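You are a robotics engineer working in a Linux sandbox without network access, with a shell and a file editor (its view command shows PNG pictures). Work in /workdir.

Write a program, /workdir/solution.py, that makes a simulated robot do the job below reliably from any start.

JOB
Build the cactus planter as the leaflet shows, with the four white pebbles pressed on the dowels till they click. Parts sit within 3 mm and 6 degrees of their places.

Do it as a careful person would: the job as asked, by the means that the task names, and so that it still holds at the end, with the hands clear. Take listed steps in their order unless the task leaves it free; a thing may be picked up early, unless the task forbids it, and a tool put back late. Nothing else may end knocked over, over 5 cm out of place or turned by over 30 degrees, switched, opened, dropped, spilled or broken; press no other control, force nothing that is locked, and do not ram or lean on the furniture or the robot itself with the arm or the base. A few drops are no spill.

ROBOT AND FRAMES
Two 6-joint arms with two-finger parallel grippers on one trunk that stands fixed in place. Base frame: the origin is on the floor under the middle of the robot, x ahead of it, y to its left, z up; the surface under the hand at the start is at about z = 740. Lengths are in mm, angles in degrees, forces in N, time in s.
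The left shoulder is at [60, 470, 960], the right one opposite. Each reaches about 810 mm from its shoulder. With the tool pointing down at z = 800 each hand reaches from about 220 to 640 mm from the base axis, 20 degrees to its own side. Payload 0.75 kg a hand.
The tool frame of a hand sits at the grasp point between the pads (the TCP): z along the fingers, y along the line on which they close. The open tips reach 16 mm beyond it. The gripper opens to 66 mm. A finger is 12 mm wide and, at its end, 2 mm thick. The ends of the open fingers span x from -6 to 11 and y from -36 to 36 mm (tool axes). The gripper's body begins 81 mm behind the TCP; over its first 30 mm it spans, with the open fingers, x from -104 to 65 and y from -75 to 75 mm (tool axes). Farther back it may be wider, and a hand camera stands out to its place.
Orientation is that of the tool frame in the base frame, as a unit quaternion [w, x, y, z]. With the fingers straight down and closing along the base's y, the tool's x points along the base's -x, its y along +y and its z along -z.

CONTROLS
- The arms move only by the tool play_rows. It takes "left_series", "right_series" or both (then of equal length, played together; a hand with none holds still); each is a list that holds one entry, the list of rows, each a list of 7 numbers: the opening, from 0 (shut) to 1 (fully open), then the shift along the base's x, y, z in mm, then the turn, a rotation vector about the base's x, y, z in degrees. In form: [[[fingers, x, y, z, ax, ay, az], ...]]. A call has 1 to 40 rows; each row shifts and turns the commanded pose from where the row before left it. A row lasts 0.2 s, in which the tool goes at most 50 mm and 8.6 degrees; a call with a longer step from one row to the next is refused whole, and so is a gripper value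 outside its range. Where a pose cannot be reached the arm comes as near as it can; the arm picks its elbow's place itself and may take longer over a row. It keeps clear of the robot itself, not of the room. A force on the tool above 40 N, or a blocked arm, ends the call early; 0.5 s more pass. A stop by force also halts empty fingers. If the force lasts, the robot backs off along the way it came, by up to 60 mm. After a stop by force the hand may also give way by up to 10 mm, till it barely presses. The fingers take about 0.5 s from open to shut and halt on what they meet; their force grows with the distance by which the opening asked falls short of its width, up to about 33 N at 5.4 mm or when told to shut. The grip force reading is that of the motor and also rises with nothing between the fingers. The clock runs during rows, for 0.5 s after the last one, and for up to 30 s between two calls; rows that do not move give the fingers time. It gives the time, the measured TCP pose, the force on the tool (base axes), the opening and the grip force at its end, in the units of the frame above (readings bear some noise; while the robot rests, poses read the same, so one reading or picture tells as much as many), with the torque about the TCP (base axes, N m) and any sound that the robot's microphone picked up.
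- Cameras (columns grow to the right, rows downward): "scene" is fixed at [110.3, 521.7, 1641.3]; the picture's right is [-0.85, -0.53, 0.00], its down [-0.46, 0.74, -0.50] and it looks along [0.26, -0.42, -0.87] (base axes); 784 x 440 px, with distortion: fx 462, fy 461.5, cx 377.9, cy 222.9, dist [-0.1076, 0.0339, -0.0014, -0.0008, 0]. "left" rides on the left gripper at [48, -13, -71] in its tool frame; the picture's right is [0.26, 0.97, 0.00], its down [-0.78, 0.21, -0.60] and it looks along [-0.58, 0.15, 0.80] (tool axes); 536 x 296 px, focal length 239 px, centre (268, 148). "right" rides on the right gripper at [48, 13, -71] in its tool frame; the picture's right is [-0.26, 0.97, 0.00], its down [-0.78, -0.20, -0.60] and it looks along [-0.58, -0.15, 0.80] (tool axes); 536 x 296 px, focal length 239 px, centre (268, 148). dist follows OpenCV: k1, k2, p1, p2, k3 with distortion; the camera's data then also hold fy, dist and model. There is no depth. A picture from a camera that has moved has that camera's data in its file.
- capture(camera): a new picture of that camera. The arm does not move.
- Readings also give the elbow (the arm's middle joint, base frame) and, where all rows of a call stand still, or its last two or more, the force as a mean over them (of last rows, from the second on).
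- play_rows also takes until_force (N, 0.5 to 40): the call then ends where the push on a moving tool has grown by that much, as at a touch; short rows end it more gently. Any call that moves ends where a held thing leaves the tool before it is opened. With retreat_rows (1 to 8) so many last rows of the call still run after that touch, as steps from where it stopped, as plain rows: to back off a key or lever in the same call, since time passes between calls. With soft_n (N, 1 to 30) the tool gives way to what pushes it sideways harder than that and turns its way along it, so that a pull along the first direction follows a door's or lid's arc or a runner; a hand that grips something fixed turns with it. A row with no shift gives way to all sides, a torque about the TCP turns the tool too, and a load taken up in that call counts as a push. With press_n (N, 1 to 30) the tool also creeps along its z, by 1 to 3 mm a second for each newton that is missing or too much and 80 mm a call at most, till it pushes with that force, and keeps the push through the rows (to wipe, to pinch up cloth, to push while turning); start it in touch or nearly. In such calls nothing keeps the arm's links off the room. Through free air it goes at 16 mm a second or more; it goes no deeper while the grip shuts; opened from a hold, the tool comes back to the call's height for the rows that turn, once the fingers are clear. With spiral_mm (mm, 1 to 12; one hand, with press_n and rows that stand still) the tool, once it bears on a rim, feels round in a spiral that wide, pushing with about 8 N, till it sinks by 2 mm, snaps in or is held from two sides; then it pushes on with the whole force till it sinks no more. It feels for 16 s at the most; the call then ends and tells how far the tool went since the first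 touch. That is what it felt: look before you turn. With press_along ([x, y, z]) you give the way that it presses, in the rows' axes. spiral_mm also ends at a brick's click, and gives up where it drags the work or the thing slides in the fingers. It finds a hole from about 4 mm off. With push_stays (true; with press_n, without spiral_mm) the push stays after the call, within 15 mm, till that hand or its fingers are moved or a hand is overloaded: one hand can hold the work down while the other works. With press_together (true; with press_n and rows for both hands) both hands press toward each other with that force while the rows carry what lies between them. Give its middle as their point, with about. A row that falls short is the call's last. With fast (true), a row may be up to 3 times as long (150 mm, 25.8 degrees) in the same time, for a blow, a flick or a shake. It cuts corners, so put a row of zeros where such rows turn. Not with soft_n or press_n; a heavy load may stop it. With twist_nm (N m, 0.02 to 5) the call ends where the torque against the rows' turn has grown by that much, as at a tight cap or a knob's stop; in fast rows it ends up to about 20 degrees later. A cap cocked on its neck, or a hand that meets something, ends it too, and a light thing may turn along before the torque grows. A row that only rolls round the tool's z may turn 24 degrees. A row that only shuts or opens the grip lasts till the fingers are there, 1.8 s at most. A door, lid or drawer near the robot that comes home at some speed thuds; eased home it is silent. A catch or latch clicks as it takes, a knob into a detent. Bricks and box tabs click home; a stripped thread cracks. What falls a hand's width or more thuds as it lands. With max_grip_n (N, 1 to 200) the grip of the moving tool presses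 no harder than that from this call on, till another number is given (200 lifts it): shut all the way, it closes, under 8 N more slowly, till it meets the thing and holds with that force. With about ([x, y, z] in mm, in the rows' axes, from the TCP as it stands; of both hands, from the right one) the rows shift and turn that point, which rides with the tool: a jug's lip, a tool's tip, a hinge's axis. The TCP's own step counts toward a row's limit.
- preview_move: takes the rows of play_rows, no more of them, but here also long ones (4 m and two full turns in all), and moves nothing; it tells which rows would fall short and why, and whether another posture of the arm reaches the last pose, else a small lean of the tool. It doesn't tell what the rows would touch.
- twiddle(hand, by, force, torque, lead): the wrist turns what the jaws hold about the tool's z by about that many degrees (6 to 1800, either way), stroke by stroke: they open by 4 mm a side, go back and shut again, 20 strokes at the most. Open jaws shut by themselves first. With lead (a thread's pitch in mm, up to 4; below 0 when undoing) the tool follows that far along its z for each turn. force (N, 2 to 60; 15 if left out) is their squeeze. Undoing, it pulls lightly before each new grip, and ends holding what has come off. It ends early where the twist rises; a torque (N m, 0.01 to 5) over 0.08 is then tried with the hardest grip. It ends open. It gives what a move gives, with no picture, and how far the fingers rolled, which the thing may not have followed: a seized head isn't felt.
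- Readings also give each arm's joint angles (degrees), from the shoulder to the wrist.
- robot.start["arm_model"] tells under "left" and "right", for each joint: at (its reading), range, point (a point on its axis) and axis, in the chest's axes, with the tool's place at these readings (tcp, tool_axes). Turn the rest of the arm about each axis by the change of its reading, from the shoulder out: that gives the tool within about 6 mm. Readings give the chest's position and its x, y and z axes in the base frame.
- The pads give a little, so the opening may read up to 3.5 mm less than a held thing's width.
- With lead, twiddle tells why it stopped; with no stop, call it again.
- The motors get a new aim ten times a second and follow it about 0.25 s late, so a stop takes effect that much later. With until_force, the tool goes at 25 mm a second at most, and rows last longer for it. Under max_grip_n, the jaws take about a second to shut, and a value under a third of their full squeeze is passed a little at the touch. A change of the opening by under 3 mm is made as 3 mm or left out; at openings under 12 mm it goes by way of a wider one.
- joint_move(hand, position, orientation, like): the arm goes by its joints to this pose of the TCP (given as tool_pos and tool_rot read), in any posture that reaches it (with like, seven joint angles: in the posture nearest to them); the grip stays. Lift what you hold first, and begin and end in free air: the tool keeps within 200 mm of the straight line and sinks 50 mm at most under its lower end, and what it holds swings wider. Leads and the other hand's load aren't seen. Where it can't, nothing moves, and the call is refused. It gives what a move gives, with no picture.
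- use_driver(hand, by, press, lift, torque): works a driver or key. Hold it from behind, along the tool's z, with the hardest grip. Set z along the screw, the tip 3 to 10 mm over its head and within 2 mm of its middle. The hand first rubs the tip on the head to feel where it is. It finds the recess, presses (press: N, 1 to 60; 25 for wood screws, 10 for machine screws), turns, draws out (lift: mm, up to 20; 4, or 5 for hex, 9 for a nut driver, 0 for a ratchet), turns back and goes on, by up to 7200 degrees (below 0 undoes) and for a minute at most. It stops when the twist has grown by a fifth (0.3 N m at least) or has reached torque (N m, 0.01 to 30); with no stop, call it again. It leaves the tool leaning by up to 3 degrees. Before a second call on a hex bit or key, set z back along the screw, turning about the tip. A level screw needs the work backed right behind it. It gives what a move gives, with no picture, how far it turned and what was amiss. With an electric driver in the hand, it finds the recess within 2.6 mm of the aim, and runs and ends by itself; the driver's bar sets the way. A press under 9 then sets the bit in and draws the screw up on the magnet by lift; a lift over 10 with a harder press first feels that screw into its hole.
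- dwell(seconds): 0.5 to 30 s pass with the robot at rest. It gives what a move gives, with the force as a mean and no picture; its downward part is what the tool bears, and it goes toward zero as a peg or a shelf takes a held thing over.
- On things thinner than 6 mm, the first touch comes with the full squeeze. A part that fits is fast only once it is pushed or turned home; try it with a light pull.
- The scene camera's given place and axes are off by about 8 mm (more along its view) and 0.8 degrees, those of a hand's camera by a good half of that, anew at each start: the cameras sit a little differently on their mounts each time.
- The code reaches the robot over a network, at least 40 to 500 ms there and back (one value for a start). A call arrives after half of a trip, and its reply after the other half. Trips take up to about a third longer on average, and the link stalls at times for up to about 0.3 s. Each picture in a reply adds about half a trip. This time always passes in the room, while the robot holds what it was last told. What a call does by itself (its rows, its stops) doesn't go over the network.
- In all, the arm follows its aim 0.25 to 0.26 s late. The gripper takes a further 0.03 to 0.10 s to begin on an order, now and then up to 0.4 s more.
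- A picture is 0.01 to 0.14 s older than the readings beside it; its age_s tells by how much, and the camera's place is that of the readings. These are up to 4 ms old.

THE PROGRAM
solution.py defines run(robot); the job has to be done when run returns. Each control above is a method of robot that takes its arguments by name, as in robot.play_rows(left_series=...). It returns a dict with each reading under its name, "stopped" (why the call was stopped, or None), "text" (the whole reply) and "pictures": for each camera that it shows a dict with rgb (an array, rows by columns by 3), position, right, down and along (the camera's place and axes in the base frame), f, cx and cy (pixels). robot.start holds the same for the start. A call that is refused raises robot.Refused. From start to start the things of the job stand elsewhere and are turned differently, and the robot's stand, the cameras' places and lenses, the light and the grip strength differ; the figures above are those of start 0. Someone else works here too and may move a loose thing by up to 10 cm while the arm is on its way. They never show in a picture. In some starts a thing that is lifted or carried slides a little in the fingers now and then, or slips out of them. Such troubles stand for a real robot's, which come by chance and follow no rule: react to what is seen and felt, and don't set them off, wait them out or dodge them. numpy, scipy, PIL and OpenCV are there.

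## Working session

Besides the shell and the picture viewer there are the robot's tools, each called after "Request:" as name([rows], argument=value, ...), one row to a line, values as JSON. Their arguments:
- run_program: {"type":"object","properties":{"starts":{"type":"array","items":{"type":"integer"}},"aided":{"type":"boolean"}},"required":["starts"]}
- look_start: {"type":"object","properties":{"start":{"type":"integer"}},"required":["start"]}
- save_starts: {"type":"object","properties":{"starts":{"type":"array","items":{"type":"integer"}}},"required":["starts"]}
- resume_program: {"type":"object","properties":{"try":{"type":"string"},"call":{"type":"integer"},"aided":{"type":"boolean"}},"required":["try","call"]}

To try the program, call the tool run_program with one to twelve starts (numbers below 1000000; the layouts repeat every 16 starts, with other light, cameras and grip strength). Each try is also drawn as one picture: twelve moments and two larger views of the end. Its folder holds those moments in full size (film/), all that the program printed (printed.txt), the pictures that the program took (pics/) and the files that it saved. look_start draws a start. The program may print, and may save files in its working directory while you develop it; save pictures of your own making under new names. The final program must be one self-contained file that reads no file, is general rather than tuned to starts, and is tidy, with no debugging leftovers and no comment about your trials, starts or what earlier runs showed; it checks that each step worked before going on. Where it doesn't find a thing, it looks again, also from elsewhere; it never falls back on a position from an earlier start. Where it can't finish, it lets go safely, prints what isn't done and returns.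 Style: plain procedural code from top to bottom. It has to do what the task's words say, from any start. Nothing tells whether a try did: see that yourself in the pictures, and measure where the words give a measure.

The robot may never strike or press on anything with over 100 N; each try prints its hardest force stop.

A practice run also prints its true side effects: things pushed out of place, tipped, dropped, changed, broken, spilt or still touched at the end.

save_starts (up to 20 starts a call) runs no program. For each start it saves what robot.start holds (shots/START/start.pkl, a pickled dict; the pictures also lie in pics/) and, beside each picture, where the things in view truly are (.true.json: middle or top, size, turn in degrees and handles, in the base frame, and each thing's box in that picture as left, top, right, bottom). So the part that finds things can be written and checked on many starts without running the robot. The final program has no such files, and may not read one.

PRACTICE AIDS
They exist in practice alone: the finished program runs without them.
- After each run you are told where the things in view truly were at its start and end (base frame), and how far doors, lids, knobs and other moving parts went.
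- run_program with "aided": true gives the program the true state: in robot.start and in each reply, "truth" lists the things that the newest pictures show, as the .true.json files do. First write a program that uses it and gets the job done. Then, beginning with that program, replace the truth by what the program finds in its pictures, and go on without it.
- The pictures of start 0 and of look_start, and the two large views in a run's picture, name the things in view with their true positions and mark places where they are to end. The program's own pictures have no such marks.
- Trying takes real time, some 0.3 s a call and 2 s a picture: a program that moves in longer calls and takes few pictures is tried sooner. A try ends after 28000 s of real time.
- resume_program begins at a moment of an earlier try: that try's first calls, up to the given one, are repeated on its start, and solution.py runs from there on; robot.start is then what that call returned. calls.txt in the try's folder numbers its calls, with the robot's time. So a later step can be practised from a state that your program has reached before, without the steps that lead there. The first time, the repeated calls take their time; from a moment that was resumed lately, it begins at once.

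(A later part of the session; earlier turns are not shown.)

```bash
cd /workdir && cat src/p7*.py
```

```text
# ---------------------------------------------------------------- getting about and looking

SURVEY = DEG * np.array([
    [-10, 10, 102, 26, 97, -10], [13, 3, 94, 10, 104, 0], [15, 26, 83, -1, 100, 46], [-22, 20, 84, 44, 71, 105],
    [-12, 8, 87, 36, 66, 134], [30, 35, 43, 31, 109, 47], [44, 33, 54, 35, 84, 59], [43, 45, 54, 33, 48, 38],
    [67, 20, 64, 1, 96, 48], [66, 28, 82, -39, 78, -116], [34, 34, 72, -34, 60, -140], [55, 35, 58, -28, 63, -111],
    [37, 49, 30, -10, 82, -149], [-8, 22, 75, -8, 86, -111]])


def raised(pose, height):
    return shift(z=height) @ pose


def hand_points(arm):
    """Points on the hand and on what it holds, in the tool frame; empty fingers may be at any opening."""
    if not arm.held:
        return np.vstack([BODY_POINTS] + [finger_points(opening) for opening in (10, 38, FULL_OPENING)])
    return np.vstack([BODY_POINTS, finger_points(arm.opening)]
                     + [apply(arm.held.pose, piece.points[::3]) for piece in SHAPES[arm.held.kind]])


def room_under(world, arm, tools):
    """For each tool pose, how far the hand and its load are above everything near."""
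    return headroom(widened(height_map(world, [arm.held]), 4), tools, hand_points(arm))


def route(world, arm, joints):
    """Joint waypoints to there that keep the hand and its load over everything: up, across and down."""
    heights, points = widened(height_map(world, [arm.held]), 4), hand_points(arm)
    start, end = tool_at(arm.true, np.array([arm.joints, joints]))
    rises = np.maximum(14 - headroom(heights, np.array([start, end]), points), 0)
    for extra in range(0, 200, 15):
        level = min(start[2, 3] + rises[0], end[2, 3] + rises[1]) + extra
        up, down = (raised(tool, max(rise, level - tool[2, 3])) for tool, rise in zip((start, end), rises))
        first, last = line(arm, start, up), line(arm, end, down)
        across = tool_at(arm.true, densely([first[-1], last[-1]], 50))
        if (headroom(heights, across, points) > 12).all():
            break
    return [*first, *last[::-1], joints]


def travel(world, arm, joints):
    for other in world.arms.values():
        if other is not arm and length(other.joints - PARKED) > 10 * DEG:
            glide(world, other, route(world, other, PARKED))
    glide(world, arm, route(world, arm, joints), pace=28.0 if arm.held else 36.0)


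def travel_to(world, arm, tool):
    travel(world, arm, np.clip(joints_for(arm.true, tool), JOINT_LOW, JOINT_HIGH))


def wake(world):
    """Gives both arms a known aim, and reads where on the hands the cameras are said to sit."""
    for arm in world.arms.values():
        anchor(world, arm, arm.joints - np.array([0, 5, 0, 0, 0, 0]) * DEG)
    note(world, world.robot.dwell(seconds=4))
    for hand, arm in world.arms.items():
        camera = stated_camera(world.robot.capture(camera=hand)["pictures"][hand])
        arm.stated.mount[:3, 3] = arm.true.mount[:3, 3] = apply(inverse(tool_at(arm.stated, arm.joints)), camera[:3, 3])
        say("mount", hand, arm.stated.mount[:3, 3] - stated_build(hand).mount[:3, 3]) #dev


def snap(world, arm):
    view = new_view(arm, listen(world, world.robot.capture(camera=arm.hand))["pictures"][arm.hand])
    arm.joints = view.joints
    return view


def look(world, arm):
    view = snap(world, arm)
    mask_fingers(view)
    paint(view)
    return view


BASE_DOUBT = doubts(3, 0.2, 0.05, 1.5)
PLAY = [doubts(0.5, 0.2, 0.1, 0.3)] * 3 + [doubts(0.4, 0.8, 0.5, 4), doubts(1.5, 0.3, 0.1, 1), doubts(0.7, 0.4, 0.7, 2)]


def refit(world, views, doubted, slack):
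    """Fits things, each with its doubt, that may have shifted by slack mm; returns the share of their outline that was found."""
    for thing, doubt in doubted:
        loosen(world, thing, doubt)
    things, saved, fits = [thing for thing, _ in doubted], snapshot(world), []
    before = [thing.pose for thing in things] #dev
    for reach in (slack, 0):
        restore(world, saved)
        adjust(world, views, things, reaches_for(views, things[0], reach))
        fits.append((support(world, views, things)[1], snapshot(world)))
    share, best = max(fits, key=lambda fit: fit[0])
    restore(world, best)
    for b, t in zip(before, things): say("  fit", world.robot and world.robot.n, t.kind, list(support(world, views, [t])), step_of(inverse(b) @ t.pose) / ([DEG] * 3 + [1] * 3), [f[0] for f in fits]) if t is things[0] or t.kind == "bed" else 0 #dev
    return share


def refit_planter(world, views, slack):
    """Fits the base with all that sits on it; the seats of the cacti go with the bed."""
    seats = [seat for seat in world.seats if seat.thing and seat.thing.holder is world.base]
    for seat in seats:
        if seat.kind != "bed":
            seat.thing.pose = flat_pose(*seat.pose[:3, 3], yaw_of(seat.thing.pose if seat.kind in STONES else seat.pose))
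    share = refit(world, views, [(world.base, BASE_DOUBT)] + [(seat.thing, PLAY[seat.stage]) for seat in seats], slack)
    for bed in [seat.thing for seat in seats if seat.kind == "bed"]:
        for seat, place in zip(world.seats[-3:], (-1, 0, 1)):
            seat.pose[:2, 3] = apply(bed.pose, [place * HOLE_PITCH, 0, 0])[:2]
    return share


def vantage(world, arm, turns, point, column=0.0, turn_costs=0.0):
    """The best tool pose, turned in one of these ways, whose camera shows the point in this column above the fingers.

    Its cost is returned too."""
    turns = turns.reshape(-1, 1, 4, 4)
    rays = (turns @ arm.true.mount)[..., :3, :3] @ [column, -0.3, 1]
    distances = np.arange(130, 260, 20)
    tools = np.repeat(turns, len(distances), 1)
    tools[..., :3, 3] = point - rays * distances[:, None] - turns[..., :3, :3] @ arm.true.mount[:3, 3]
    costs = (np.reshape(turn_costs, (-1, 1)) + np.tile((distances - 130) / 40, (len(turns), 1))).ravel()
    tools = tools.reshape(-1, 4, 4)
    ahead = np.maximum(10 - trunk_gap(tools), 0)
    tools[:, 0, 3] += ahead
    room = room_under(world, arm, tools)
    tools[:, 2, 3] += np.maximum(16 - room, 0)
    costs += ahead / 8 + 20 * ramp(room, 16, -50) + np.minimum(strain(arm, tools), 12)
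    return tools[costs.argmin()], costs.min()


def look_around(world, point, axis=UP):
    """Close views of the point from three sides, none square to the axis, by the arm that is better placed for them."""
    tilts = np.array([[a, b] for a in (-30, -15, 0, 15, 30) for b in (-25, 0, 25)]) * DEG
    plans = []
    for arm in world.arms.values():
        out, stops = point - arm.true.shoulder[:3, 3], []
        for spin in (-80, 0, 80):
            turns = turn(2, np.arctan2(out[1], out[0]) + spin * DEG) @ turn(1, tilts[:, 0]) @ turn(0, tilts[:, 1]) @ TOOL_DOWN
            facing = abs((turns @ arm.true.mount)[:, :3, :3] @ [0, -0.29, 0.96] @ axis)
            stops.append(vantage(world, arm, turns, point, 0, 4 * (tilts**2).sum(1) + 5 * ramp(facing, 0.6, 0.2)))
        plans.append((sum(cost for _, cost in stops) + 2 * (length(arm.joints - PARKED) < 10 * DEG), arm, stops))
    _, arm, stops = min(plans, key=lambda plan: plan[0])
    arm.order = FULL_OPENING
    views = []
    for tool, _ in sorted(stops, key=lambda stop: joints_for(arm.true, stop[0])[5] * np.sign(-arm.joints[5])):
        travel_to(world, arm, tool)
        views.append(look(world, arm))
    return views


def around(point, reach):
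    return point[0] - reach, point[0] + reach, point[1] - reach, point[1] + reach


def find_base(world, views, region):
    """Finds the base anew, with all that is on it; its ends keep their names."""
    base, before = world.base, world.base.pose
    for point, yaw in candidates(world, views, "base", region, 3):
        if recognise(world, views, base, point, yaw + np.pi * (np.cos(yaw - yaw_of(before)) < 0)) > FOUND:
            adjust(world, views, [base] + riders(world, base), [3, 2])
            return
    base.pose = before
    raise Trouble("the base is not to be seen")


def study(world, thing):
    """Looks from nearby how a loose part lies, or where it has gone; returns the part as it is now known."""
    for _ in range(2):
        point = thing.pose[:3, 3]
        views = look_around(world, point, thing.pose[:3, 2] if thing.kind == "pebble" else UP)
        if recognise(world, views, thing, point, yaw_of(thing.pose)) > FOUND and not overlaps(world, thing):
            if length(thing.pose[:2, 3] - point[:2]) < 20:
                return thing
            continue
        forget(world, thing)
        lacking = missing(world, thing.kind)
        discover(world, views, thing.kind, around(point, 130))
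        if missing(world, thing.kind) == lacking:
            break
        thing = world.things[-1]
    raise Trouble(f"the {thing.kind} is not where it was")


def confirm(world, seat, views):
    """Whether these views, or else closer ones, show the seat's part in it; if not, the seat is empty again."""
    point = pose_of(seat.thing)[:3, 3]
    seen, share = support(world, nearest_views(views, point, 8), [seat.thing])
    say("  there", seat.kind, seen, share) #dev
    if seen < 60 or share < 0.55:
        views = look_around(world, point)
        if refit_planter(world, views, 4) < 0.4:
            raise Trouble("the planter is not where it was")
        trials = [(seat.thing.pose @ move, doubts(1, 0.5, 0.3, 15)) for move in lookalikes(seat.kind)]
        if trials:
            seat.thing.pose = best_fit(world, views, [seat.thing], trials, 2).pose
        seen, share = support(world, views, [seat.thing])
        say("  there? close", seat.kind, seen, share) #dev
    if seen > 60 and share < 0.45:
        forget(world, seat.thing)
        seat.thing = None
    return seat.thing is not None


def survey(world):
    """Looks the whole table over, from other places each time, and brings what is known of it up to date."""
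    views = []
    for arm in world.arms.values():
        for joints in SURVEY:
            glide(world, arm, [joints + world.dice.uniform(-6, 6, 6) * [1, 0, 0, 1, 0, 2] * DEG * (world.surveys > 0)])
            views.append(snap(world, arm))
        glide(world, arm, [PARKED])
    world.surveys += 1
    if world.base is None:
        calibrate(world, views)
    else:
        for view in views:
            mask_fingers(view)
            paint(view)
        if refit_planter(world, nearest_views(views, world.base.pose[:3, 3], 10), 8) < 0.55:
            find_base(world, views, WHOLE_TABLE)
    filled = [seat for seat in world.seats if seat.thing]
    for seat in filled:
        if seat.stage == filled[-1].stage or seat.kind == "pebble":
            confirm(world, seat, views)
    for thing in loose_parts(world):
        forget(world, thing)
    for kind in KIT:
        if kind == "pebble":
            map_clutter(world, views)
        discover(world, views, kind)
    if loose_parts(world):
        adjust(world, views, loose_parts(world), [3, 2])
    say("survey", world.robot.n, "emptied", str([seat.kind for seat in filled if not seat.thing]), "missing", str([kind for kind in KIT if missing(world, kind)])) #dev
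```

```bash
cd /workdir && cat src/p8*.py
```

```text
# ---------------------------------------------------------------- taking and putting

SLIP_DOUBT = np.r_[0, 6 * DEG, 0, 3, 0, 3]
TRIES = 3  # how often a seated part is pressed or checked
CLICK = 2.0  # how far a pebble is pressed to click
ENTRY = [50, 37, 24, 10, 39, STEM]  # how far above their seats the parts of each stage begin to enter
DEPTHS = [(43, -1), (30, -1), (17, -1), (CLICK,), (32, 19, 0), (9.5, -1)]  # and where they are checked on their way in
TIP = np.array([PAD_X, 0.0, 15.5])
SEARCH = [(0, 0), (0, 0), (1.7, 0), (-1.7, 0), (0, 1.7), (0, -1.7)]  # where to try a seat, along and across the hand


def tie(world, thing, holder, doubt):
    """Gives the thing a new holder and leaves it where it is."""
    pose = pose_of(thing)
    thing.holder = holder
    thing.pose = inverse(holder_frame(thing)) @ pose
    loosen(world, thing, doubt)


def level_out(world, thing):
    """Sets a loose thing exactly level on its ground if that is how it lies; returns the doubt that suits it."""
    pose, kind = thing.pose, thing.kind
    if thing.holder is not None:
        return doubts(2, 0.5, 0.3, 1)
    level = flat_pose(*pose[:3, 3], yaw_of(pose)) @ turn(0, np.pi * (pose[2, 2] < 0))
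    corners = apply(level, CORNERS[kind])
    highest = ground_under(world, corners[corners[:, 2] < corners[:, 2].min() + 1]).max()
    if abs(pose[2, 2]) < np.cos(12 * DEG) or kind != "base" and ground_under(world, pose[:3, 3] + 3 * circle(8)).min() < highest:
        return doubts(2.5, 1, 2, 2) if kind in STONES else doubts(4, 1, 3, 4)
    thing.pose = set_down(world, kind, level)
    return doubts(4, 0.2, 0.1, 1.5 if kind in STONES else 4)


def grip_doubt(kind):
    """How far gripping may move a thing from where it is thought to be, in the tool frame."""
    if kind in CACTI:
        return np.r_[np.array([2, 1.5, 3]) * DEG, 1, 0.5, 0.8]
    return np.r_[np.array([0.5, 0.7, 3 if kind == "pebble" else 0.7]) * DEG, 0.6, 0.5, 0.5]


def align(world, arm, tool, point, slack):
    """Brings a point of the tool frame down to its place in fine steps, and within slack of it sideways."""
    for _ in range(10):
        lack = miss(arm, tool, point)
        say("  align", lack[:3] / DEG, lack[3:]) #dev
        if lack[5] > -1.5 and length(lack[3:5]) + 50 * abs(lack[2]) < slack:
            break
        inch(world, arm, raised(tool, max(-lack[5] - 6, 0)), point)
        slack += 0.06


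def lower(world, arm, tool, point, stride, wiggles=()):
    """Lowers the tool to its pose by strides, wiggling where it catches; returns how far above it the hand has stuck."""
    lag, gap, wiggles = 0, -miss(arm, tool, point)[5], list(wiggles)
    while gap > 1:
        step = min(max(gap, 2.5), stride) * (lag < stride + 1)
        if step:
            inch(world, arm, raised(tool, gap - step), point, int(step / 3) + 1)
        elif wiggles and gap > 2.5:
            say("  wiggle", gap, miss(arm, tool, point)[3:]) #dev
            wiggle(world, arm, point, wiggles.pop(0))
        else:
            break
        before, gap = gap, -miss(arm, tool, point)[5]
        lag = max(lag + step - 1.5 * max(before - gap, 0), 0)
        say("  lower", miss(arm, tool, point)[:3] / DEG, miss(arm, tool, point)[3:], "lag", lag) #dev
    return gap


def rise(world, arm, height):
    slide(world, arm, raised(tool_of(arm), height), 9)


def withdraw(world, arm):
    """Lifts the empty hand straight up to where its fingers are free to move."""
    rise(world, arm, max(40, 6 - room_under(world, arm, tool_of(arm)[None])[0]))


def let_go(world, arm):
    arm.held = None
    set_opening(world, arm, arm.opening + 2 * SPARE + 2)
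    withdraw(world, arm)


def grip(world, thing, goals):
    """Looks at the thing and grips it in the way that suits one of the goal poses best."""
    way = best_way(world, thing, *goals)
    for _ in range(3):
        if not np.isfinite(way.cost):
            raise Trouble(f"the {thing.kind} is out of reach")
        planned, before = way, pose_of(thing)
        way.arm.order = min(way.span + 2 * SPARE, FULL_OPENING)
        point = apply(before, way.point) if thing is not world.base else before[:3, 3]
        travel_to(world, way.arm, vantage(world, way.arm, way.tool, point)[0])
        say("take", thing.kind, way.arm.hand, "cost", way.cost) #dev
        if refit(world, [look(world, way.arm)], [(thing, level_out(world, thing))], 6) < 0.4:
            raise Trouble(f"the {thing.kind} is not where it was")
        way = best_way(world, thing, *goals)
        if way.cost > planned.cost + 1 and length((pose_of(thing) - before)[:3, 3]) < 4:
            way = planned
            way.tool = pose_of(thing) @ inverse(before) @ way.tool
        if np.isfinite(way.cost) and way.arm is planned.arm and length(step_of(inverse(planned.tool) @ way.tool)[:3]) < 20 * DEG:
            break
    else:
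        raise Trouble(f"the {thing.kind} cannot be made out")
    arm, top = way.arm, apply(pose_of(thing), CORNERS[thing.kind])[:, 2].max()
    travel_to(world, arm, raised(way.tool, top - way.tool[2, 3] + TIP_Z + 15))
    before = apply(pose_of(thing), way.point)
    refit(world, [look(world, arm)], [(thing, level_out(world, thing) * [1, 1, 0.4, 0.3, 0.3, 1])], 2)
    tool = shift(*(apply(pose_of(thing), way.point) - before)) @ way.tool
    slide(world, arm, raised(tool, 6), 7)
    align(world, arm, tool, [PAD_X, 0, 8], 2.5)
    set_opening(world, arm, 0)
    say(" grip", arm.opening, "of", way.width, "tilt", np.arcsin(-tool[2, 0]) / DEG, "joints", arm.joints / DEG) #dev
    if not -max(5, 0.28 * way.width) < arm.opening - way.width < 3:
        let_go(world, arm)
        raise Trouble(f"the {thing.kind} was not gripped")
    arm.held = thing
    if thing is not world.base:
        view = look(world, arm)
        tie(world, thing, arm, grip_doubt(thing.kind))
        point, gripped = apply(thing.pose, way.point), inverse(way.hold)
        pitch = step_of(thing.pose @ way.hold)[1]
        thing.pose = shift(point[0], 0, point[2]) @ turn(1, pitch) @ shift(*-apply(gripped, way.point)) @ gripped
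        refit(world, [view], [(thing, grip_doubt(thing.kind))], 2)
        world.robot.report(world, "gripped", thing) #dev
    return way


def take(world, thing, goals):
    way = grip(world, thing, goals)
    rise(world, way.arm, 35)
    check_hold(world, way.arm, look(world, way.arm))
    return way


def check_hold(world, arm, view):
    """Follows the held thing if the picture shows that it has slid in the fingers; returns its support."""
    thing, pads = arm.held, shift(PAD_X, 0, 4)
    slips = [pads @ shift(x, 0, z) @ turn(1, pitch * DEG) @ inverse(pads)
             for pitch in (0, -10, 10, -20, 20) for x in (0, -7, 7) for z in (0, -6, 6)]
    seen, share = support(world, [view], [thing])
    for moves, gain in ((slips[:1], 0.02 + 10 / max(seen, 1)), (slips[1:], 0.18)):
        if share + gain < 0.97:
            fit = best_fit(world, [view], [thing], [(move @ thing.pose, grip_doubt(thing.kind) + SLIP_DOUBT) for move in moves], 5)
            if fit.share > share + gain:
                say("  SLID", thing.kind, len(moves), share, fit.share, step_of(fit.pose @ inverse(thing.pose))[:3] / DEG, (fit.pose - thing.pose)[:3, 3]) #dev
                thing.pose, share = fit.pose, fit.share
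                loosen(world, thing, grip_doubt(thing.kind))
    say("  hold", thing.kind, seen, share) #dev
    return share


def put_down(world, arm, goal):
    """Lays the held part down at the goal and looks how it has settled; returns the part as it is now known."""
    thing = arm.held
    travel_to(world, arm, raised(goal @ inverse(thing.pose), 30))
    check_hold(world, arm, look(world, arm))
    tool = goal @ inverse(thing.pose)
    slide(world, arm, raised(tool, 10), 7)
    lower(world, arm, tool, TIP, 4)
    tie(world, thing, None, BASE_DOUBT)
    let_go(world, arm)
    return study(world, thing)


def set_aside(world, arm):
    """Puts the held part down wherever that is easiest."""
    thing = arm.held
    goals, costs = [], []
    for rest, rest_cost in zip(*ways_to_rest(thing)):
        poses, place_costs = free_places(world, thing, world.base.pose, rest)
        for likeness in likenesses(thing.kind)[0][::1 if thing.kind not in CACTI else 12]:
            goals.append(poses @ likeness)
            costs.append(rest_cost + place_costs)
    goals = np.concatenate(goals)
    _, _, number = best_ending(arm, height_map(world, [thing]), inverse(thing.pose)[None], np.zeros(1), arm.opening,
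                               goals, np.concatenate(costs))
    put_down(world, arm, goals[number])


def move_part(world, thing, site, seats):
    """Moves a loose part to where, and to lie as, it can be fitted into one of the seats once the base is at the site."""
    say("move part", thing.kind) #dev
    way = take(world, thing, stopovers(world, thing, site, seats))
    return put_down(world, way.arm, way.goal)


# ---------------------------------------------------------------- fitting the parts

def both_ends(kind, z):
    reach = max(CORNERS[kind][:, 0].max() - 15, 0)
    return np.array([[-reach, 0, z], [reach, 0, z]])


def sight_seat(world, arm, seat, tool):
    """Looks at the seat from two sides with the hand turned as it will be there."""
    ends = apply(world.base.pose @ seat.pose, both_ends(seat.kind, ENTRY[seat.stage] - 20))
    pairs = [[vantage(world, arm, tool, end, column, columns[0] == columns[1]) for end, column in zip(ends, columns)]
             for columns in ((-0.5, 0.5), (0.5, -0.5), (0.5, 0.5), (-0.5, -0.5))]
    views = []
    for pose, _ in min(pairs, key=lambda pair: pair[0][1] + pair[1][1]):
        travel_to(world, arm, pose)
        views.append(look(world, arm))
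    check_hold(world, arm, views[-1])
    if refit_planter(world, views, 5) < 0.4:
        raise Trouble("the planter is not where it was")


def nearest_likeness(kind, pose, wanted):
    turns = likenesses(kind)[0]
    return turns[length((pose @ turns - wanted).reshape(-1, 16)).argmin()]


def leave_in(world, arm, seat, likeness):
    """Lets the held part go in its seat."""
    seat.thing = arm.held
    seat.thing.holder, seat.thing.pose = world.base, seat.pose @ likeness if seat.kind in STONES else seat.pose.copy()
    loosen(world, seat.thing, PLAY[seat.stage])
    let_go(world, arm)


def fit_in(world, arm, seat, goal):
    """Slides the held part into its seat and lets go; if it will not go in, it stays in the hand."""
    thing, entry, clicks = arm.held, ENTRY[seat.stage], world.clicks
    likeness = nearest_likeness(thing.kind, world.base.pose @ seat.pose, goal)
    feet = both_ends(thing.kind, CORNERS[thing.kind][:, 2].min())
    search, lengthwise = list(SEARCH), 0.0

    def tool(height):
        pose = world.base.pose @ seat.pose @ shift(lengthwise, 0, height) @ likeness @ inverse(thing.pose)
        return shift(*turn(2, yaw_of(pose))[:2, :2] @ search[0]) @ pose

    def foot():
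        return apply(thing.pose @ inverse(likeness), feet.mean(0))

    def heights():
        """How far each end of the part is above its seat."""
        return apply(inverse(world.base.pose @ seat.pose) @ pose_of(thing) @ inverse(likeness), feet)[:, 2] - feet[:, 2]

    def sinks_to(height):
        lower(world, arm, tool(height), foot(), 9 if height < 1 and entry > 20 else 3, (2.5, 4))
        check_hold(world, arm, look(world, arm))
        say(" depth", height, heights() - height, "joints", (arm.joints / DEG).round()) #dev
        return heights().max() < height + 3.9

    for _ in range(2 if thing.kind == "pebble" else len(SEARCH)):
        ends = np.array([tool(entry), tool(0)])
        if not np.isfinite(strain(arm, ends)).all() or headroom(height_map(world, [thing]), ends, BODY_POINTS).min() < 0:
            say(" no way with this hold") #dev
            return
        sight_seat(world, arm, seat, tool(entry))
        travel_to(world, arm, tool(entry + 28))
        slide(world, arm, tool(entry + 12), 6)
        if check_hold(world, arm, look(world, arm)) < 0.35:
            return
        align(world, arm, tool(entry + 5), foot(), 0.8)
        world.robot.report(world, "aligned", thing) #dev
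        if all(sinks_to(height) for height in DEPTHS[seat.stage]):
            seat.done, seat.tries = thing.kind.endswith("slat") or thing.kind == "pebble" and world.clicks > clicks, 0
            leave_in(world, arm, seat, likeness)
            views = [look(world, arm)]
            refit_planter(world, views, 3)
            world.robot.report(world, "SEATED", thing) #dev
            if not confirm(world, seat, views):
                raise Trouble(f"a {thing.kind} did not stay in its seat")
            return
        world.robot.report(world, "FAILED", thing) #dev
        first, second = heights()
        if abs(first - second) > 4:  # one end has caught; askew, the part would wedge and lift the planter
            slide(world, arm, tool(max(first, second)), 3)
        if abs(first - second) > 4 and thing.kind == "bed":
            lengthwise += 1.8 * np.sign(first - second)
        else:
            search.append(search.pop(0))
        rise(world, arm, tool(entry + 25)[2, 3] - tool_of(arm)[2, 3])
        check_hold(world, arm, look(world, arm))


def straighten(world, seat):
    """Looks whether the bed or a cactus sits right; if not, grips it again and shifts or turns it in its seat."""
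    thing = seat.thing
    seat.tries += 1
    if not confirm(world, seat, []):
        raise Trouble(f"the {thing.kind} has left its seat")
    likeness = turn(2, np.pi * (np.cos(yaw_of(thing.pose)) < 0))
    off = step_of(inverse(seat.pose @ likeness) @ thing.pose)
    world.robot.report(world, "CHECKED", thing) #dev
    say(" off", off[2] / DEG, off[3:]) #dev
    seat.done = abs(off[2]) < 4.2 * DEG and length(off[3:5]) < 1.9
    if seat.done or seat.tries == TRIES:
        return
    arm = grip(world, thing, ((world.base.pose @ seat.pose @ likeness)[None], np.zeros(1))).arm
    tool, point = world.base.pose @ seat.pose @ likeness @ inverse(thing.pose), thing.pose[:3, 3]
    try:
        rise(world, arm, 8)
        slide(world, arm, raised(tool, 8), 2)
        align(world, arm, raised(tool, 3), point, 0.6)
        lower(world, arm, tool, point, 3)
    finally:
        leave_in(world, arm, seat, likeness)


def press_home(world, seat):
    """Presses a pebble down with the lower edge of the shut fingertips until it clicks."""
    def top():
        return apply(world.base.pose @ seat.pose, [0, 0, PEBBLE / 2 + CLICK])

    seat.tries += 1
    edges = TIP - np.outer(np.sign(TILTS), [4.5, 0, 0])
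    holds = turn(1, TILTS) @ TOOL_DOWN @ np.array([shift(*-edge) for edge in edges])
    spins = turn(2, np.arange(24) * 15 * DEG)
    goals = shift(*top() + 6 * UP) @ spins
    plans = []
    for arm in world.arms.values():
        detours = 0.3 * length(joints_for(arm.true, goals @ TOOL_DOWN) - arm.joints)
        plans.append((*best_ending(arm, height_map(world), holds, (TILTS / (20 * DEG)) ** 2, 0, goals, detours), arm))
    _, i, j, arm = min(plans, key=lambda plan: plan[0])
    arm.order = 0
    travel_to(world, arm, vantage(world, arm, goals[j] @ holds[i], top())[0])
    refit_planter(world, [look(world, arm)], 5)
    tool = shift(*top()) @ spins[j] @ holds[i]
    travel_to(world, arm, raised(tool, 30))
    clicks = world.clicks
    for _ in range(3):
        slide(world, arm, raised(tool, 16), 7)
        align(world, arm, raised(tool, 6), edges[i], 1.5)
        lower(world, arm, raised(tool, -8), edges[i], 3)
        start = arm.aim
        say(" touch", miss(arm, tool, edges[i])[3:], "tilt", TILTS[i] / DEG) #dev
        for _ in range(5):
            if world.clicks > clicks or arm.load > 30:
                break
            push(world, arm, edges[i], 7)
            say(" push", miss(arm, tool, edges[i])[3:], world.robot.last[arm.hand + "_ft_force"]) #dev
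        play(world, arm, np.linspace(arm.aim, start, 4)[1:])
        withdraw(world, arm)
        world.robot.report(world, "PRESSED", seat.thing) #dev
        if world.clicks > clicks:
            seat.done = True
            return
    raise Trouble("a pebble did not click")
```

```bash
cd /workdir && cat src/p9*.py; cat ed.py build.sh tail_dev.py
```

```text
# ---------------------------------------------------------------- the job

PATIENCE = 6000.0  # seconds after which no further step is begun


def drag(world, way):
    """Slides the base over the table by the dowel in the hand, and looks where it has got to."""
    arm, base = way.arm, world.base
    hold = inverse(base.pose) @ tool_of(arm)
    tools = np.array([raised(between(base.pose, way.goal, share), -1.5) @ hold for share in np.linspace(0, 1, 13)[1:]])
    glide(world, arm, np.clip(joints_for(arm.true, tools), JOINT_LOW, JOINT_HIGH), 8)
    base.pose = way.goal
    let_go(world, arm)
    find_base(world, look_around(world, base.pose[:3, 3]), around(base.pose[:3, 3], 150))
    say("dragged", step_of(inverse(way.goal) @ base.pose) / ([DEG] * 3 + [1] * 3)) #dev


def can_drag(world, site):
    world.base.handles = DOWELS[handles(world.base.pose, site[None])[0]]
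    return np.isfinite(best_way(world, world.base, site[None], np.zeros(1)).cost)


def bring_base(world):
    """Drags the base to where the arms reach all of its seats, after clearing its way."""
    for _ in range(8):
        sites, costs = ranked_sites(world)
        site = next((site for site in sites[costs < costs[-1] - 1][:30] if can_drag(world, site)), None)
        if site is None:
            break
        blocking = [thing for thing in loose_parts(world) if in_the_way(world, thing, site[None])[0]]
        say("site", site[:2, 3], yaw_of(site) / DEG, costs[0], "stay", costs[-1], str([thing.kind for thing in blocking])) #dev
        if blocking:
            move_part(world, study(world, blocking[0]), site, [seat for seat in world.seats if seat.kind == blocking[0].kind])
        else:
            drag(world, grip(world, world.base, (site[None], np.zeros(1))))
    if world.base.pose[1, 0] > 0:
        world.base.pose = world.base.pose @ turn(2, np.pi)


def next_pair(world, seats):
    """Shares the loose parts out among these seats; returns the part and the seat that had best be done first."""
    pairs = []
    for kind in sorted({seat.kind for seat in seats}):
        own, things = [seat for seat in seats if seat.kind == kind], [thing for thing in loose_parts(world) if thing.kind == kind]
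        poses = [world.base.pose @ seat.pose for seat in own]
        costs = np.array([[min(best_way(world, thing, *goals_at(kind, [pose])).cost, 30 + length((pose - thing.pose)[:3, 3]) / 100)
                           for pose in poses] for thing in things]).reshape(-1, len(own))
        for i, j in zip(*linear_sum_assignment(costs)):
            lying = kind in CACTI and not proper(things[i])  # it needs the room that the others would take
            pairs.append((costs[i, j] + 100 * lying, things[i], own[j]))
    if not pairs:
        raise Trouble(f"a {seats[0].kind} is not to be seen")
    return max(pairs, key=lambda pair: pair[0])[1:]


def fill(world, thing, seat):
    """Brings a loose part into its seat, if need be by way of places where it is turned or changes hands."""
    if thing.kind in (*STONES, "bed"):
        thing = study(world, thing)
    goals = goals_at(seat.kind, [world.base.pose @ seat.pose])
    for _ in range(5):
        if best_way(world, thing, *goals).cost < RELAY_ONLY and (thing.kind != "pebble" or proper(thing)):
            way = take(world, thing, goals)
            fit_in(world, way.arm, seat, way.goal)
            if way.arm.held:
                set_aside(world, way.arm)
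            return
        thing = move_part(world, thing, world.base.pose, [seat])
    raise Trouble(f"a {thing.kind} does not get to where it can be fitted from")


def park(world):
    """Empties both hands and takes them out of the way."""
    for arm in world.arms.values():
        if arm.held and (arm.held is world.base or arm.opening < 3):
            if arm.held is not world.base:
                forget(world, arm.held)
            let_go(world, arm)
        if arm.held:
            rise(world, arm, 30)
            set_aside(world, arm)
    for arm in sorted(world.arms.values(), key=lambda arm: -length(arm.joints - PARKED)):
        glide(world, arm, route(world, arm, PARKED))
        set_opening(world, arm, FULL_OPENING)


def open_seats(world):
    return [seat for seat in world.seats if seat.thing is None or not seat.done and seat.tries < TRIES]


def build(world):
    """Goes on with the leaflet's steps in their order; last, the cacti and then the bed are set straight."""
    while open_seats(world) and world.time < PATIENCE:
        world.robot.keep(world) #dev
        seats = open_seats(world)
        empty = [seat for seat in seats if seat.thing is None]
        unclicked = [seat for seat in seats if seat.thing and seat.kind == "pebble"]
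        if unclicked:
            press_home(world, unclicked[0])
        elif empty:
            fill(world, *next_pair(world, [seat for seat in empty if seat.stage == empty[0].stage]))
        else:
            straighten(world, seats[-1])


def step_back(world):
    """Empties the hands and leaves them well clear, with a camera on the planter."""
    try:
        park(world)
        if world.base:
            arm, point = world.arms["right"], world.base.pose[:3, 3]
            travel_to(world, arm, raised(vantage(world, arm, turn(2, np.arange(0, 120, 20) * DEG) @ TOOL_DOWN, point)[0], 120))
    except (Trouble, world.robot.Refused) as trouble:
        print(f"Letting go, since {trouble}.")
        for arm in world.arms.values():
            world.robot.play_rows(**{arm.hand + "_series": [[[1, 0, 0, 0, 0, 0, 0]] * 3 + [[1, 0, 0, 20, 0, 0, 0]] * 4]})


def run(robot):
    world = new_world(robot)
    wake(world)
    for _ in range(15):
        try:
            park(world)
            survey(world)
            if not open_seats(world):
                break
            if not riders(world, world.base):
                bring_base(world)
            build(world)
        except (Trouble, robot.Refused, np.linalg.LinAlgError) as trouble:
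            print(f"Looking again, since {trouble}.")
            world.setbacks += 1
            say("TROUBLE", robot.n, str(trouble)) #dev
        if world.time > PATIENCE:
            break
    step_back(world)
    for seat in world.seats:
        if seat.thing is None:
            print(f"Not done: a {seat.kind} is not in its place.")
        elif not seat.done:
            print("Not done: a pebble was not heard to click." if seat.kind == "pebble" else f"Not done: the {seat.kind} sits askew.")
    if all(seat.thing and seat.done for seat in world.seats):
        print("The planter is built.")
def sub(path, a, b, n=1):
    s=open('/workdir/src/'+path).read(); assert s.count(a)>=1, (path, a); open('/workdir/src/'+path,'w').write(s.replace(a,b) if n==0 else s.replace(a,b,n))
def cut(path, a, b, new):
    s=open('/workdir/src/'+path).read(); i=s.index(a); j=s.index(b,i) if b else len(s); open('/workdir/src/'+path,'w').write(s[:i]+new+s[j:])
P1,P2,P3,P4,P5,P6,P7,P8,P9='p1_geometry.py p2_shapes.py p3_motion.py p4_vision.py p5_find.py p6_plan.py p7_look.py p8_handle.py p9_job.py'.split()
#!/bin/bash
# build.sh -> planter.py ; build.sh final -> solution.py without #dev lines ; build.sh TAIL.py -> solution.py = planter.py + tail
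cd /workdir
cat src/p[0-9]*.py > planter.py
if [ "$1" = final ]; then grep -v '#dev$' planter.py > solution.py
elif [ -n "$1" ]; then cat planter.py "$1" > solution.py; fi


def run(robot, run=run):
    import sys, pickle, os, time, traceback; sys.path.insert(0, '/workdir'); import devlog, json
    np.set_printoptions(precision=2, suppress=True, linewidth=200)
    robot = devlog.Log(robot, globals())
    opts = json.load(open('opts.json' if os.path.exists('opts.json') else '/workdir/v/opts.json')); json.dump(opts, open('opts.json', 'w'))
    globals().update(opts.get('set', {}))
    if 'stages' in opts: globals()['open_seats'] = lambda world, f=open_seats: [s for s in f(world) if s.stage in opts['stages']]
    try: run(robot)
    except Exception:
        say(traceback.format_exc()); print(traceback.format_exc()[-400:])
    print('cpu %.0f' % time.process_time())
```

```bash
cd /workdir && sed -n 305,364p src/p4*.py; sed -n 1,16p src/p5*.py; cat t28.py; cat t21.py t26.py | head -80; cat seg.sh d.sh
```

```text
        vector += moves.T @ side
    return solve_out(matrix, vector, VIEW_DOUBT)


def take_step(world, step):
    world.drift += step
    for arm in world.arms.values():
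        build, change = arm.true, step[arm.slot]
        build.offsets = build.offsets + change[:6]
        build.mount = build.mount @ nudge(change[6:12])
        build.shoulder = build.shoulder @ nudge(change[12:18])
        build.upper += change[18]
        build.fore += change[19]
    for thing in world.things:
        place = thing.pose[:3, 3] + step[thing.slot][3:]
        thing.pose = nudge(step[thing.slot]) @ thing.pose
        thing.pose[:3, 3] = place


def adjust(world, views, things, reaches, learn=True):
    """Fits the calibration and the things' poses to the edges in the views, from coarse to fine."""
    prior = np.linalg.inv(world.spread)
    for reach in reaches:
        found = [find_edges(world, view, things, reach) for view in views]
        for blur in (reach / 2, reach / 3):
            matrix, vector = prior.copy(), prior @ world.drift
            for view, edges in zip(views, found):
                more_matrix, more_vector = view_equations(world, view, things, edges, blur)
                matrix += more_matrix
                vector += more_vector
            take_step(world, -np.linalg.solve(matrix, vector))
    if learn:
        spread = np.linalg.inv(matrix)
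        world.spread = (spread + spread.T) / 2
        world.drift[:] = 0


def support(world, views, things):
    """The length, in pixels, of the things' visible outline, and the share of it that lies on edges."""
    seen = matched = 0.0
    for view in views:
        edges = find_edges(world, view, things, 2.5)
        seen += edges.span.sum()
        matched += (edges.span * edges.trust * ramp(abs(edges.off) / np.maximum(1, 0.7 * edges.scale), 1.6, 0.6)).sum()
    return seen, matched / max(seen, 1)


def snapshot(world):
    return (world.spread.copy(), world.drift.copy(), [(arm, copy(arm.true)) for arm in world.arms.values()],
            [(thing, thing.pose, thing.holder) for thing in world.things])


def restore(world, saved):
    spread, drift, builds, things = saved
    world.spread, world.drift = spread.copy(), drift.copy()
    world.things = [thing for thing, _, _ in things]
    for arm, build in builds:
        arm.true = copy(build)
    for thing, pose, holder in things:
        thing.pose, thing.holder = pose, holder


# ---------------------------------------------------------------- finding things

CELL = 3.0
FOUND = 0.5  # the share of a thing's outline that must lie on edges
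WHOLE_TABLE = (200, 740, -660, 660)
NEAREST = 240.0  # the table does not come nearer to the robot than this
BOARDS = ("slat board", "cactus board")
CACTI = ("flat cactus", "round cactus", "tall cactus")
STONES = (*CACTI, "pebble")
KIT = {"base": 1, "bed": 1, "long slat": 4, "short slat": 2, **dict.fromkeys(CACTI, 1), "pebble": 4}
# the colour map that shows a thing from above, its size there, and heights at which to look for it
TOPS = {"base": ("orange", 196, 106, [756]), "bed": ("gravel", 140, 50, [796]),
        "long slat": ("dark", 190, 22, [756]), "short slat": ("red", 100, 22, [756]),
        "pebble": ("pebble", 20, 20, [757]), "round cactus": ("lime", 24, 24, [760, 776]),
from t17 import *
rows=[]
for run in sorted(glob.glob('runs/02[67]_start*')):
    if run[-2:] in('72','77','80','85') and '026' in run: continue
    txt=open(run+'/dev.txt').read(); ev={}; hand=None; prev=None; att=0
    for l in txt.split('\n'):
        m=re.match(r'take (.*) (left|right) cost',l)
        if m: hand=m[2]; att=0
        m=re.match(r' > (aligned|SEATED|FAILED) (\d+) (.*) true-mine \[(.*)\].*dyaw (\S+)(.*)',l)
        if m:
            if m[1]=='aligned': prev=ev[int(m[2])]=dict(kind=m[3],hand=hand,e=np.array(m[4].split(),float),dyaw=float(m[5]),ok=None,run=run[5:],att=att,old='old' in m[6]); att+=1
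            elif prev is not None: prev['ok']=m[1]=='SEATED'
    B=None
    for n,(name,kw,r,t) in enumerate(stream(run[5:])):
        for t in r.get('truth',[]):
            if t['name']=='planter base': B=t
        if n in ev:
            d=ev[n]; h=d['hand']; R=Rotation.from_quat(np.roll(r[h+'_tool_rot'],-1)).as_matrix(); y=B['yaw']*DEG; y+=np.pi*(np.sin(y)>0)
            e=turn(2,y)[:2,:2]@d['e'][:2]; yh=R[:2,1]/length(R[:2,1]); xh=np.array([-yh[1],yh[0]]); xh*=np.sign(xh@R[:2,0])
            out=np.array(r[h+'_tool_pos'][:2])-[60,-470*SIDE[h]]; out/=length(out)
            d.update(along=e@xh,across=e@yh*SIDE[h],rad=e@out,tan=e@[-out[1],out[0]]*SIDE[h],tilt=np.arcsin(-R[2,0])/DEG,q=np.array(r[h+'_joint angles']),amb=abs(np.sin(y))<.15,n=n); rows.append(d)
pickle.dump(rows,open('v/al.pkl','wb'))
for k in ('long slat','short slat','pebble','bed','cactus'):
  for h in HANDS:
    S=[d for d in rows if k in d['kind'] and d['hand']==h and d['att']==0 and not d['amb']]
    if S: print(k,h,len(S),'ok %.2f'%np.mean([bool(d['ok']) for d in S]),' '.join('%s %.1f±%.1f'%(f,np.mean([d[f] for d in S]),np.std([d[f] for d in S])) for f in('along','across','rad','tan','dyaw')),'z %.1f±%.1f'%(np.mean([d['e'][2] for d in S]),np.std([d['e'][2] for d in S])))
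print(collections.Counter((d['att'],d['ok']) for d in rows))
from dev import *
import planter; planter.say=lambda *a:0
def state(run,n):
    w=pickle.load(open(f'runs/{run}/state_{n}.pkl','rb')); w.setbacks=getattr(w,'setbacks',0); return w
if __name__=='__main__':
  B=stated_build('right')
  print([int(min(trunk_gap(tool_at(B,q+d*np.eye(6)[0]*DEG)) for d in(-6,6))) for q in SURVEY], trunk_gap(tool_at(B,PARKED)))
  for run,n in (('026_start79',192),('026_start74',293),('026_start75',325)):
    w=state(run,n)
    t0=time.process_time()
    t,s=next_pair(w,[s for s in w.seats if s.stage==1 and not s.thing]); t1=time.process_time()
    for k in range(3):
        d=best_way(w,t,*goals_at(t.kind,[w.base.pose@s.pose])); print(run,t.pose[:3,3].round(),'direct %.1f'%d.cost)
        if d.cost<20: break
        way=best_way(w,t,*stopovers(w,t,w.base.pose,[s])); print('  relay %.1f'%way.cost,way.arm.hand,way.point,'span %.0f'%way.span,'tilt %.0f'%(np.arcsin(-way.tool[2,0])/DEG),'q',(joints_for(way.arm.true,way.tool)/DEG).round(),way.goal[:3,3].round(),'cpu %.1f %.1f'%(t1-t0,time.process_time()-t1))
        t.pose=way.goal
from t21 import *
from t17 import stream
def views_of(run,w,lo,hi):
    out=[]
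    for n,(name,kw,r,t) in enumerate(stream(run)):
        if n>hi: break
        if 'left_tool_pos' in r: note(w,r)
        if n>=lo and name=='capture':
            v=new_view(w.arms[kw['camera']],r['pictures'][kw['camera']]); mask_fingers(v); paint(v); v.n=n; out.append(v)
    return out
def states(run): return sorted(int(p.split('_')[-1][:-4]) for p in glob.glob(f'runs/{run}/state_*'))
if __name__=='__main__':
    run='027_start91'; w=state(run,1059); V=views_of(run,w,998,1133); ims=[]
    for t in w.things:
        if t.kind in CACTI[::2]:
            p=t.pose[:3,3]
            for v in nearest_views(V,p,5):
                c=pixels_of(v,camera_of(v),p-[0,0,3]).astype(int); px=v.rgb[c[1]-2:c[1]+3,c[0]-2:c[0]+3].reshape(-1,3).mean(0); r,g,b=np.log(px/v.arm.table_colour+.04)
                print(t.kind,v.n,v.arm.hand,px.round(),'hue %.0f sat %.2f'%(np.degrees(np.arctan2(b-g-.17,r-g+.09)),np.hypot(b-g-.17,r-g+.09)),[v.maps[k][c[1],c[0]] for k in('green','teal')])
                ims.append(draw(w,v,[t],3,crop=(p,130)))
    save(ims,5); print([a.table_colour for a in w.arms.values()])
#!/bin/bash
# seg.sh RUN FROMCALL TOCALL [exclude regex]: dev log between calls
awk -v a=$2 -v b=$3 '{ if ($1=="fit") n=$2; else if ($1==">") n=$3; else if ($2=="state") n=$3; else if ($1=="TROUBLE"||$1=="survey") n=$2; if (n>=a && n<=b) print }' /workdir/runs/$1/dev.txt | grep -v -E "${4:-  lower|  align }" | sed -e 's/  */ /g' -e 's/\[ /[/g' -e 's/ \]/]/g' | cut -c1-150
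#!/bin/bash
# d.sh RUNGLOB [pattern] : short dev log
for r in /workdir/runs/$1; do echo "#### $(basename $r)"; if [ -n "$2" ]; then grep -E "$2" $r/dev.txt; else grep -v -e '  lower' -e '  align ' -e '  fit ' -e '  hold.*[0-9] $' $r/dev.txt; fi | sed -e 's/  */ /g' -e 's/\[ /[/g' -e 's/ \]/]/g' | cut -c1-170; done
```

```bash
cd /workdir && cat devlog.py; cat stub.py | head -90; ls runs/027_start83 | head -40
```

```text
import pickle, time, numpy as np
KIND={'planter base':'base','gravel bed':'bed','pebble finial':'pebble','round pebble cactus':'round cactus','tall pebble cactus':'tall cactus','flat pebble cactus':'flat cactus'}
class Log:
    """dev wrapper: records every call and reply"""
    def __init__(s, robot, G=None):
        s.robot=robot; s.start=robot.start; s.Refused=robot.Refused; s.G=G
        s.f=open('log.pkl','wb'); s.n=0; s.t0=time.time(); s.time=0; s.put('start',{},robot.start)
    def put(s,name,kw,r):
        r=dict(r); r['pictures']={c:dict(p) for c,p in r.get('pictures',{}).items()}; s.last=r; s.time=r.get('time',s.time)
        pickle.dump((name,kw,r,time.time()-s.t0),s.f); s.f.flush()
    def keep(s,world):
        world.robot=None; pickle.dump(world,open(f'state_{s.n}.pkl','wb')); world.robot=s; s.G['say']('=== state',s.n,'t',s.time)
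    def report(s,world,word,thing):
        G=s.G; T=s.last.get('truth',[]); P=G['pose_of'](thing); C=G['CORNERS'][thing.kind]; c=G['apply'](P,(C.min(0)+C.max(0))/2)
        own=[t for t in T if KIND.get(t['name'],t['name'])==thing.kind]; base=[t for t in T if t['name']=='planter base']
        if base: s.base=base[0]
        if not own or 'base' not in s.__dict__: return G['say'](' >',word,s.n,thing.kind)
        B=G['flat_pose'](*s.base['centre'][:2],748.5,s.base['yaw']*np.pi/180); W=world.base.pose
        if B[:2,0]@W[:2,0]<0: B=B@G['turn'](2,np.pi)
        mine=G['apply'](np.linalg.inv(W),c); t=min(own,key=lambda t:np.linalg.norm(G['apply'](np.linalg.inv(B),t['centre'])-mine)); true=G['apply'](np.linalg.inv(B),t['centre'])
        G['say'](' >',word,s.n,thing.kind,'true-mine',(true-mine).round(1),'z',t['centre'][2],'tilt',t['tilt'],'/%.0f'%(G['lean_of'](P)*57.3),'dyaw %.0f'%((t['yaw']-(G['yaw_of'](P)+G['yaw_of'](B)-G['yaw_of'](W))*57.3+90)%180-90),'' if base else '(old base)')
    def __getattr__(s,name):
        def call(**kw):
            s.n+=1
            r=getattr(s.robot,name)(**kw); s.put(name,kw,r); return r
        return call
def load(path):
    out=[]
    with open(path,'rb') as f:
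        while True:
            try: out.append(pickle.load(f))
            except (EOFError,pickle.UnpicklingError): return out
"""planner-only run: ideal arm, perfect sight"""
from dev import *
import planter as P, sys, t, traceback
class Fake:
    class Refused(Exception): pass
    def __init__(s,w): s.w=w; s.n=0; s.t=0; s.aim={}; s.open={h:66. for h in HANDS}; s.gap=1e9; s.last={'left_ft_force':0,'right_ft_force':0}; s.ev=[]; s.click=False
    def keep(s,w): pass
    def report(s,w,word,th): s.ev.append(word[0]) if word in('FAILED',) else 0
    def reply(s):
        s.n+=1; r={'time':s.t,'stopped':None,'text':''}
        if s.click: r['heard']='click'; s.click=False
        for h,a in s.w.arms.items():
            q=joints_for(a.stated,s.aim[h]); q=q-a.lead; q=q-(aim_for(q)-q); T=tool_at(a.stated,q)
            r.update({h+'_tool_pos':T[:3,3],h+'_tool_rot':np.roll(Rotation.from_matrix(T[:3,:3]).as_quat(),1),h+'_gripper_width':s.open[h],h+'_ft_force':[0,0,0]})
        return r
    def play_rows(s,**k):
        (h,rows),=k.items(); h=h[:-7]
        for row in rows[0]:
            a=s.aim[h].copy(); a[:3,:3]=Rotation.from_rotvec(np.array(row[4:])*DEG).as_matrix()@a[:3,:3]; a[:3,3]+=row[1:4]; s.aim[h]=a; s.t+=.2
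            s.gap=min(s.gap,trunk_gap(a)+206); s.open[h]=row[0]*66 if row[0]>0 else s.width
        s.t+=1.2; return s.reply()
def run_one(n,verbose=False):
    w=t.saved(n); w=w[0] if isinstance(w,tuple) else w
    w.seats=leaflet(); w.setbacks=0; w.surveys=1; w.clicks=0; w.time=0; w.dice=np.random.default_rng(0); w.robot=F=Fake(w); log=[]
    for h,a in w.arms.items(): a.joints=PARKED.copy(); a.aim=aim_for(PARKED); a.lead=np.zeros(6); a.held=None; a.order=a.opening=66.; F.aim[h]=tool_at(a.stated,a.aim)
    def say(*a):
        if a[0] in('take','move part','TROUBLE',' no way with this hold','dragged'): log.append({'take':lambda:'%s%s%.0f'%(a[1][:2],a[2][0].upper(),a[4]),'move part':lambda:'>','TROUBLE':lambda:'!'+a[2],' no way with this hold':lambda:'NOWAY','dragged':lambda:''}[a[0]]())
    P.say=say; P.look=lambda w,a:(setattr(F,'t',F.t+1),None)[1]; P.refit=lambda *a:1.; P.check_hold=lambda *a:1.; P.find_base=lambda *a:0; P.wake=lambda w:0; P.new_world=lambda r:w
    P.survey=lambda w:setattr(w,'surveys',w.surveys+1)
    def confirm(w,s,v):
        if not v: P.look_around(w,pose_of(s.thing)[:3,3])
        return True
    P.confirm=confirm
    def study_(w,th):
        P.look_around(w,th.pose[:3,3],th.pose[:3,2] if th.kind=='pebble' else UP); l=lean_of(th.pose)/DEG; p=th.pose
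        if th.kind=='pebble':
            z=p[:3,2]; R=np.eye(4) if l<45 else turn(0,np.pi) if l>135 else turn(2,np.arctan2(z[1],z[0]))@turn(1,np.pi/2)
            th.pose=set_down(w,th.kind,shift(*p[:3,3])@R)
        elif th.kind.endswith('slat') and abs(p[2,2])<.95 and getattr(th,'put',0): th.pose=set_down(w,th.kind,flat_pose(*p[:3,3],yaw_of(p)))
        return th
    P.study=study_
    def bw(*a,**k):
        way=best_way(*a,**k); F.width=getattr(way,'width',0); return way
    P.best_way=bw
    def pd(w,a,g): a.held.put=1; return put_down(w,a,g)
    P.put_down=pd
    def push_(*a): F.click=True; push(*a)
    P.push=push_
    def ph(*a): F.width=0; press_home(*a)
    P.press_home=ph
    def st(w,s):
        if not s.tries and s.kind in('bed','tall cactus'): s.thing.pose=s.thing.pose@shift(2.5)
        straighten(w,s)
    P.straighten=st
    t0=time.process_time(); out=[]; P.print=lambda s:out.append(s) if not s.startswith('Look') else 0
    try: P.run(F)
    except Exception: out.append(traceback.format_exc()[-600:])
    print(n%16,' '.join(log)[:260],''.join(F.ev),'| wrist %.0f t %.0f cpu %.0f'%(F.gap,F.t,time.process_time()-t0),out[:2],flush=True)
if __name__=='__main__':
    for n in sys.argv[1:]: run_one(32+int(n))
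calls.txt
dev.txt
film
film.png
log.pkl
opts.json
pics
printed.txt
solution.py
state_1028.pkl
state_1096.pkl
state_114.pkl
state_1164.pkl
state_1232.pkl
state_1300.pkl
state_152.pkl
state_208.pkl
state_246.pkl
state_284.pkl
state_315.pkl
state_407.pkl
state_443.pkl
state_457.pkl
state_491.pkl
state_506.pkl
state_550.pkl
state_564.pkl
state_599.pkl
state_613.pkl
state_658.pkl
state_756.pkl
state_824.pkl
state_892.pkl
state_960.pkl
```

```bash
cd /workdir && python - <<'E'
s=open('t28.py').read()
s=s.replace("        if n in ev:\n","        if 'left_tool_rot' in r: last=r\n        if n in ev:\n            r=last\n")
open('t28.py','w').write(s)
E
python t28.py; ./d.sh '027_start*' 'TROUBLE' | head -70
```

```text
long slat left 62 ok 0.74 along 0.1±1.4 across 0.2±0.9 rad 0.3±1.1 tan 0.1±1.1 dyaw 0.1±0.5 z 0.4±0.8
long slat right 1 ok 1.00 along 1.8±0.0 across 0.4±0.0 rad -0.1±0.0 tan -1.9±0.0 dyaw 0.0±0.0 z -0.9±0.0
short slat left 19 ok 0.84 along 0.0±1.0 across 0.0±0.9 rad 0.4±0.9 tan -0.2±0.9 dyaw 0.1±0.6 z 0.6±0.5
short slat right 11 ok 1.00 along 0.0±1.3 across -0.2±0.4 rad -0.3±1.1 tan 0.0±0.8 dyaw -0.1±0.5 z 0.7±0.6
pebble left 9 ok 1.00 along 0.3±0.6 across -0.3±0.6 rad 0.5±0.7 tan -0.1±0.3 dyaw 0.0±2.5 z 0.4±0.5
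pebble right 50 ok 0.84 along -0.3±1.3 across -0.1±1.2 rad -0.0±1.3 tan -0.1±1.2 dyaw 0.0±4.2 z 0.4±0.8
bed right 15 ok 0.87 along 0.4±1.5 across 0.2±1.4 rad -0.7±1.4 tan 0.0±1.4 dyaw 0.1±0.4 z 0.5±0.5
cactus left 1 ok 1.00 along -1.6±0.0 across -0.1±0.0 rad 1.6±0.0 tan -0.4±0.0 dyaw 1.0±0.0 z 0.7±0.0
cactus right 35 ok 0.83 along -0.0±1.1 across -0.4±1.2 rad -0.0±1.3 tan -0.0±1.1 dyaw 0.3±4.2 z 1.0±0.8
Counter({(0, True): 196, (0, False): 37, (1, True): 22, (1, False): 15, (2, False): 9, (3, True): 5, (3, False): 3, (4, False): 3, (2, True): 3, (0, None): 2, (5, False): 2, (5, True): 1})
#### 027_start101
TROUBLE 163 the base is not where it was
#### 027_start83
TROUBLE 694 the flat cactus is out of reach
TROUBLE 762 the flat cactus is out of reach
TROUBLE 830 the flat cactus is out of reach
TROUBLE 898 the flat cactus is out of reach
TROUBLE 966 the flat cactus is out of reach
TROUBLE 1034 the flat cactus is out of reach
TROUBLE 1102 the flat cactus is out of reach
TROUBLE 1170 the flat cactus is out of reach
TROUBLE 1238 the flat cactus is out of reach
TROUBLE 1306 the flat cactus is out of reach
#### 027_start84
TROUBLE 160 the left arm stopped: stopped in row 1 (left hand): the force on the tool passed its limit at 40 N (the readings are from after the stop); the commanded pose 
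#### 027_start86
TROUBLE 523 the long slat is not where it was
TROUBLE 587 the long slat is not where it was
TROUBLE 649 a long slat is not to be seen
TROUBLE 711 a long slat is not to be seen
TROUBLE 773 a long slat is not to be seen
TROUBLE 835 the long slat is out of reach
TROUBLE 899 the long slat is not where it was
TROUBLE 971 the long slat was not gripped
TROUBLE 1033 a long slat is not to be seen
TROUBLE 1095 the long slat is out of reach
TROUBLE 1157 a long slat is not to be seen
#### 027_start87
#### 027_start88
#### 027_start89
#### 027_start90
#### 027_start91
TROUBLE 182 the long slat is not where it was
TROUBLE 997 the tall cactus is not where it was
TROUBLE 1065 the tall cactus is not where it was
TROUBLE 1133 the flat cactus is not where it was
TROUBLE 1201 the tall cactus is not where it was
TROUBLE 1269 the flat cactus is not where it was
#### 027_start93
TROUBLE 82 the pebble was not gripped
#### 027_start95
#### 027_start96
TROUBLE 161 the left arm stopped: stopped in row 1 (left hand): the force on the tool passed its limit at 40 N (the readings are from after the stop); the commanded pose 
TROUBLE 735 the planter is not where it was
TROUBLE 741 the left arm stopped: stopped in row 6 (left hand): the force on the tool passed its limit at 40 N (the readings are from after the stop); the commanded pose 
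```

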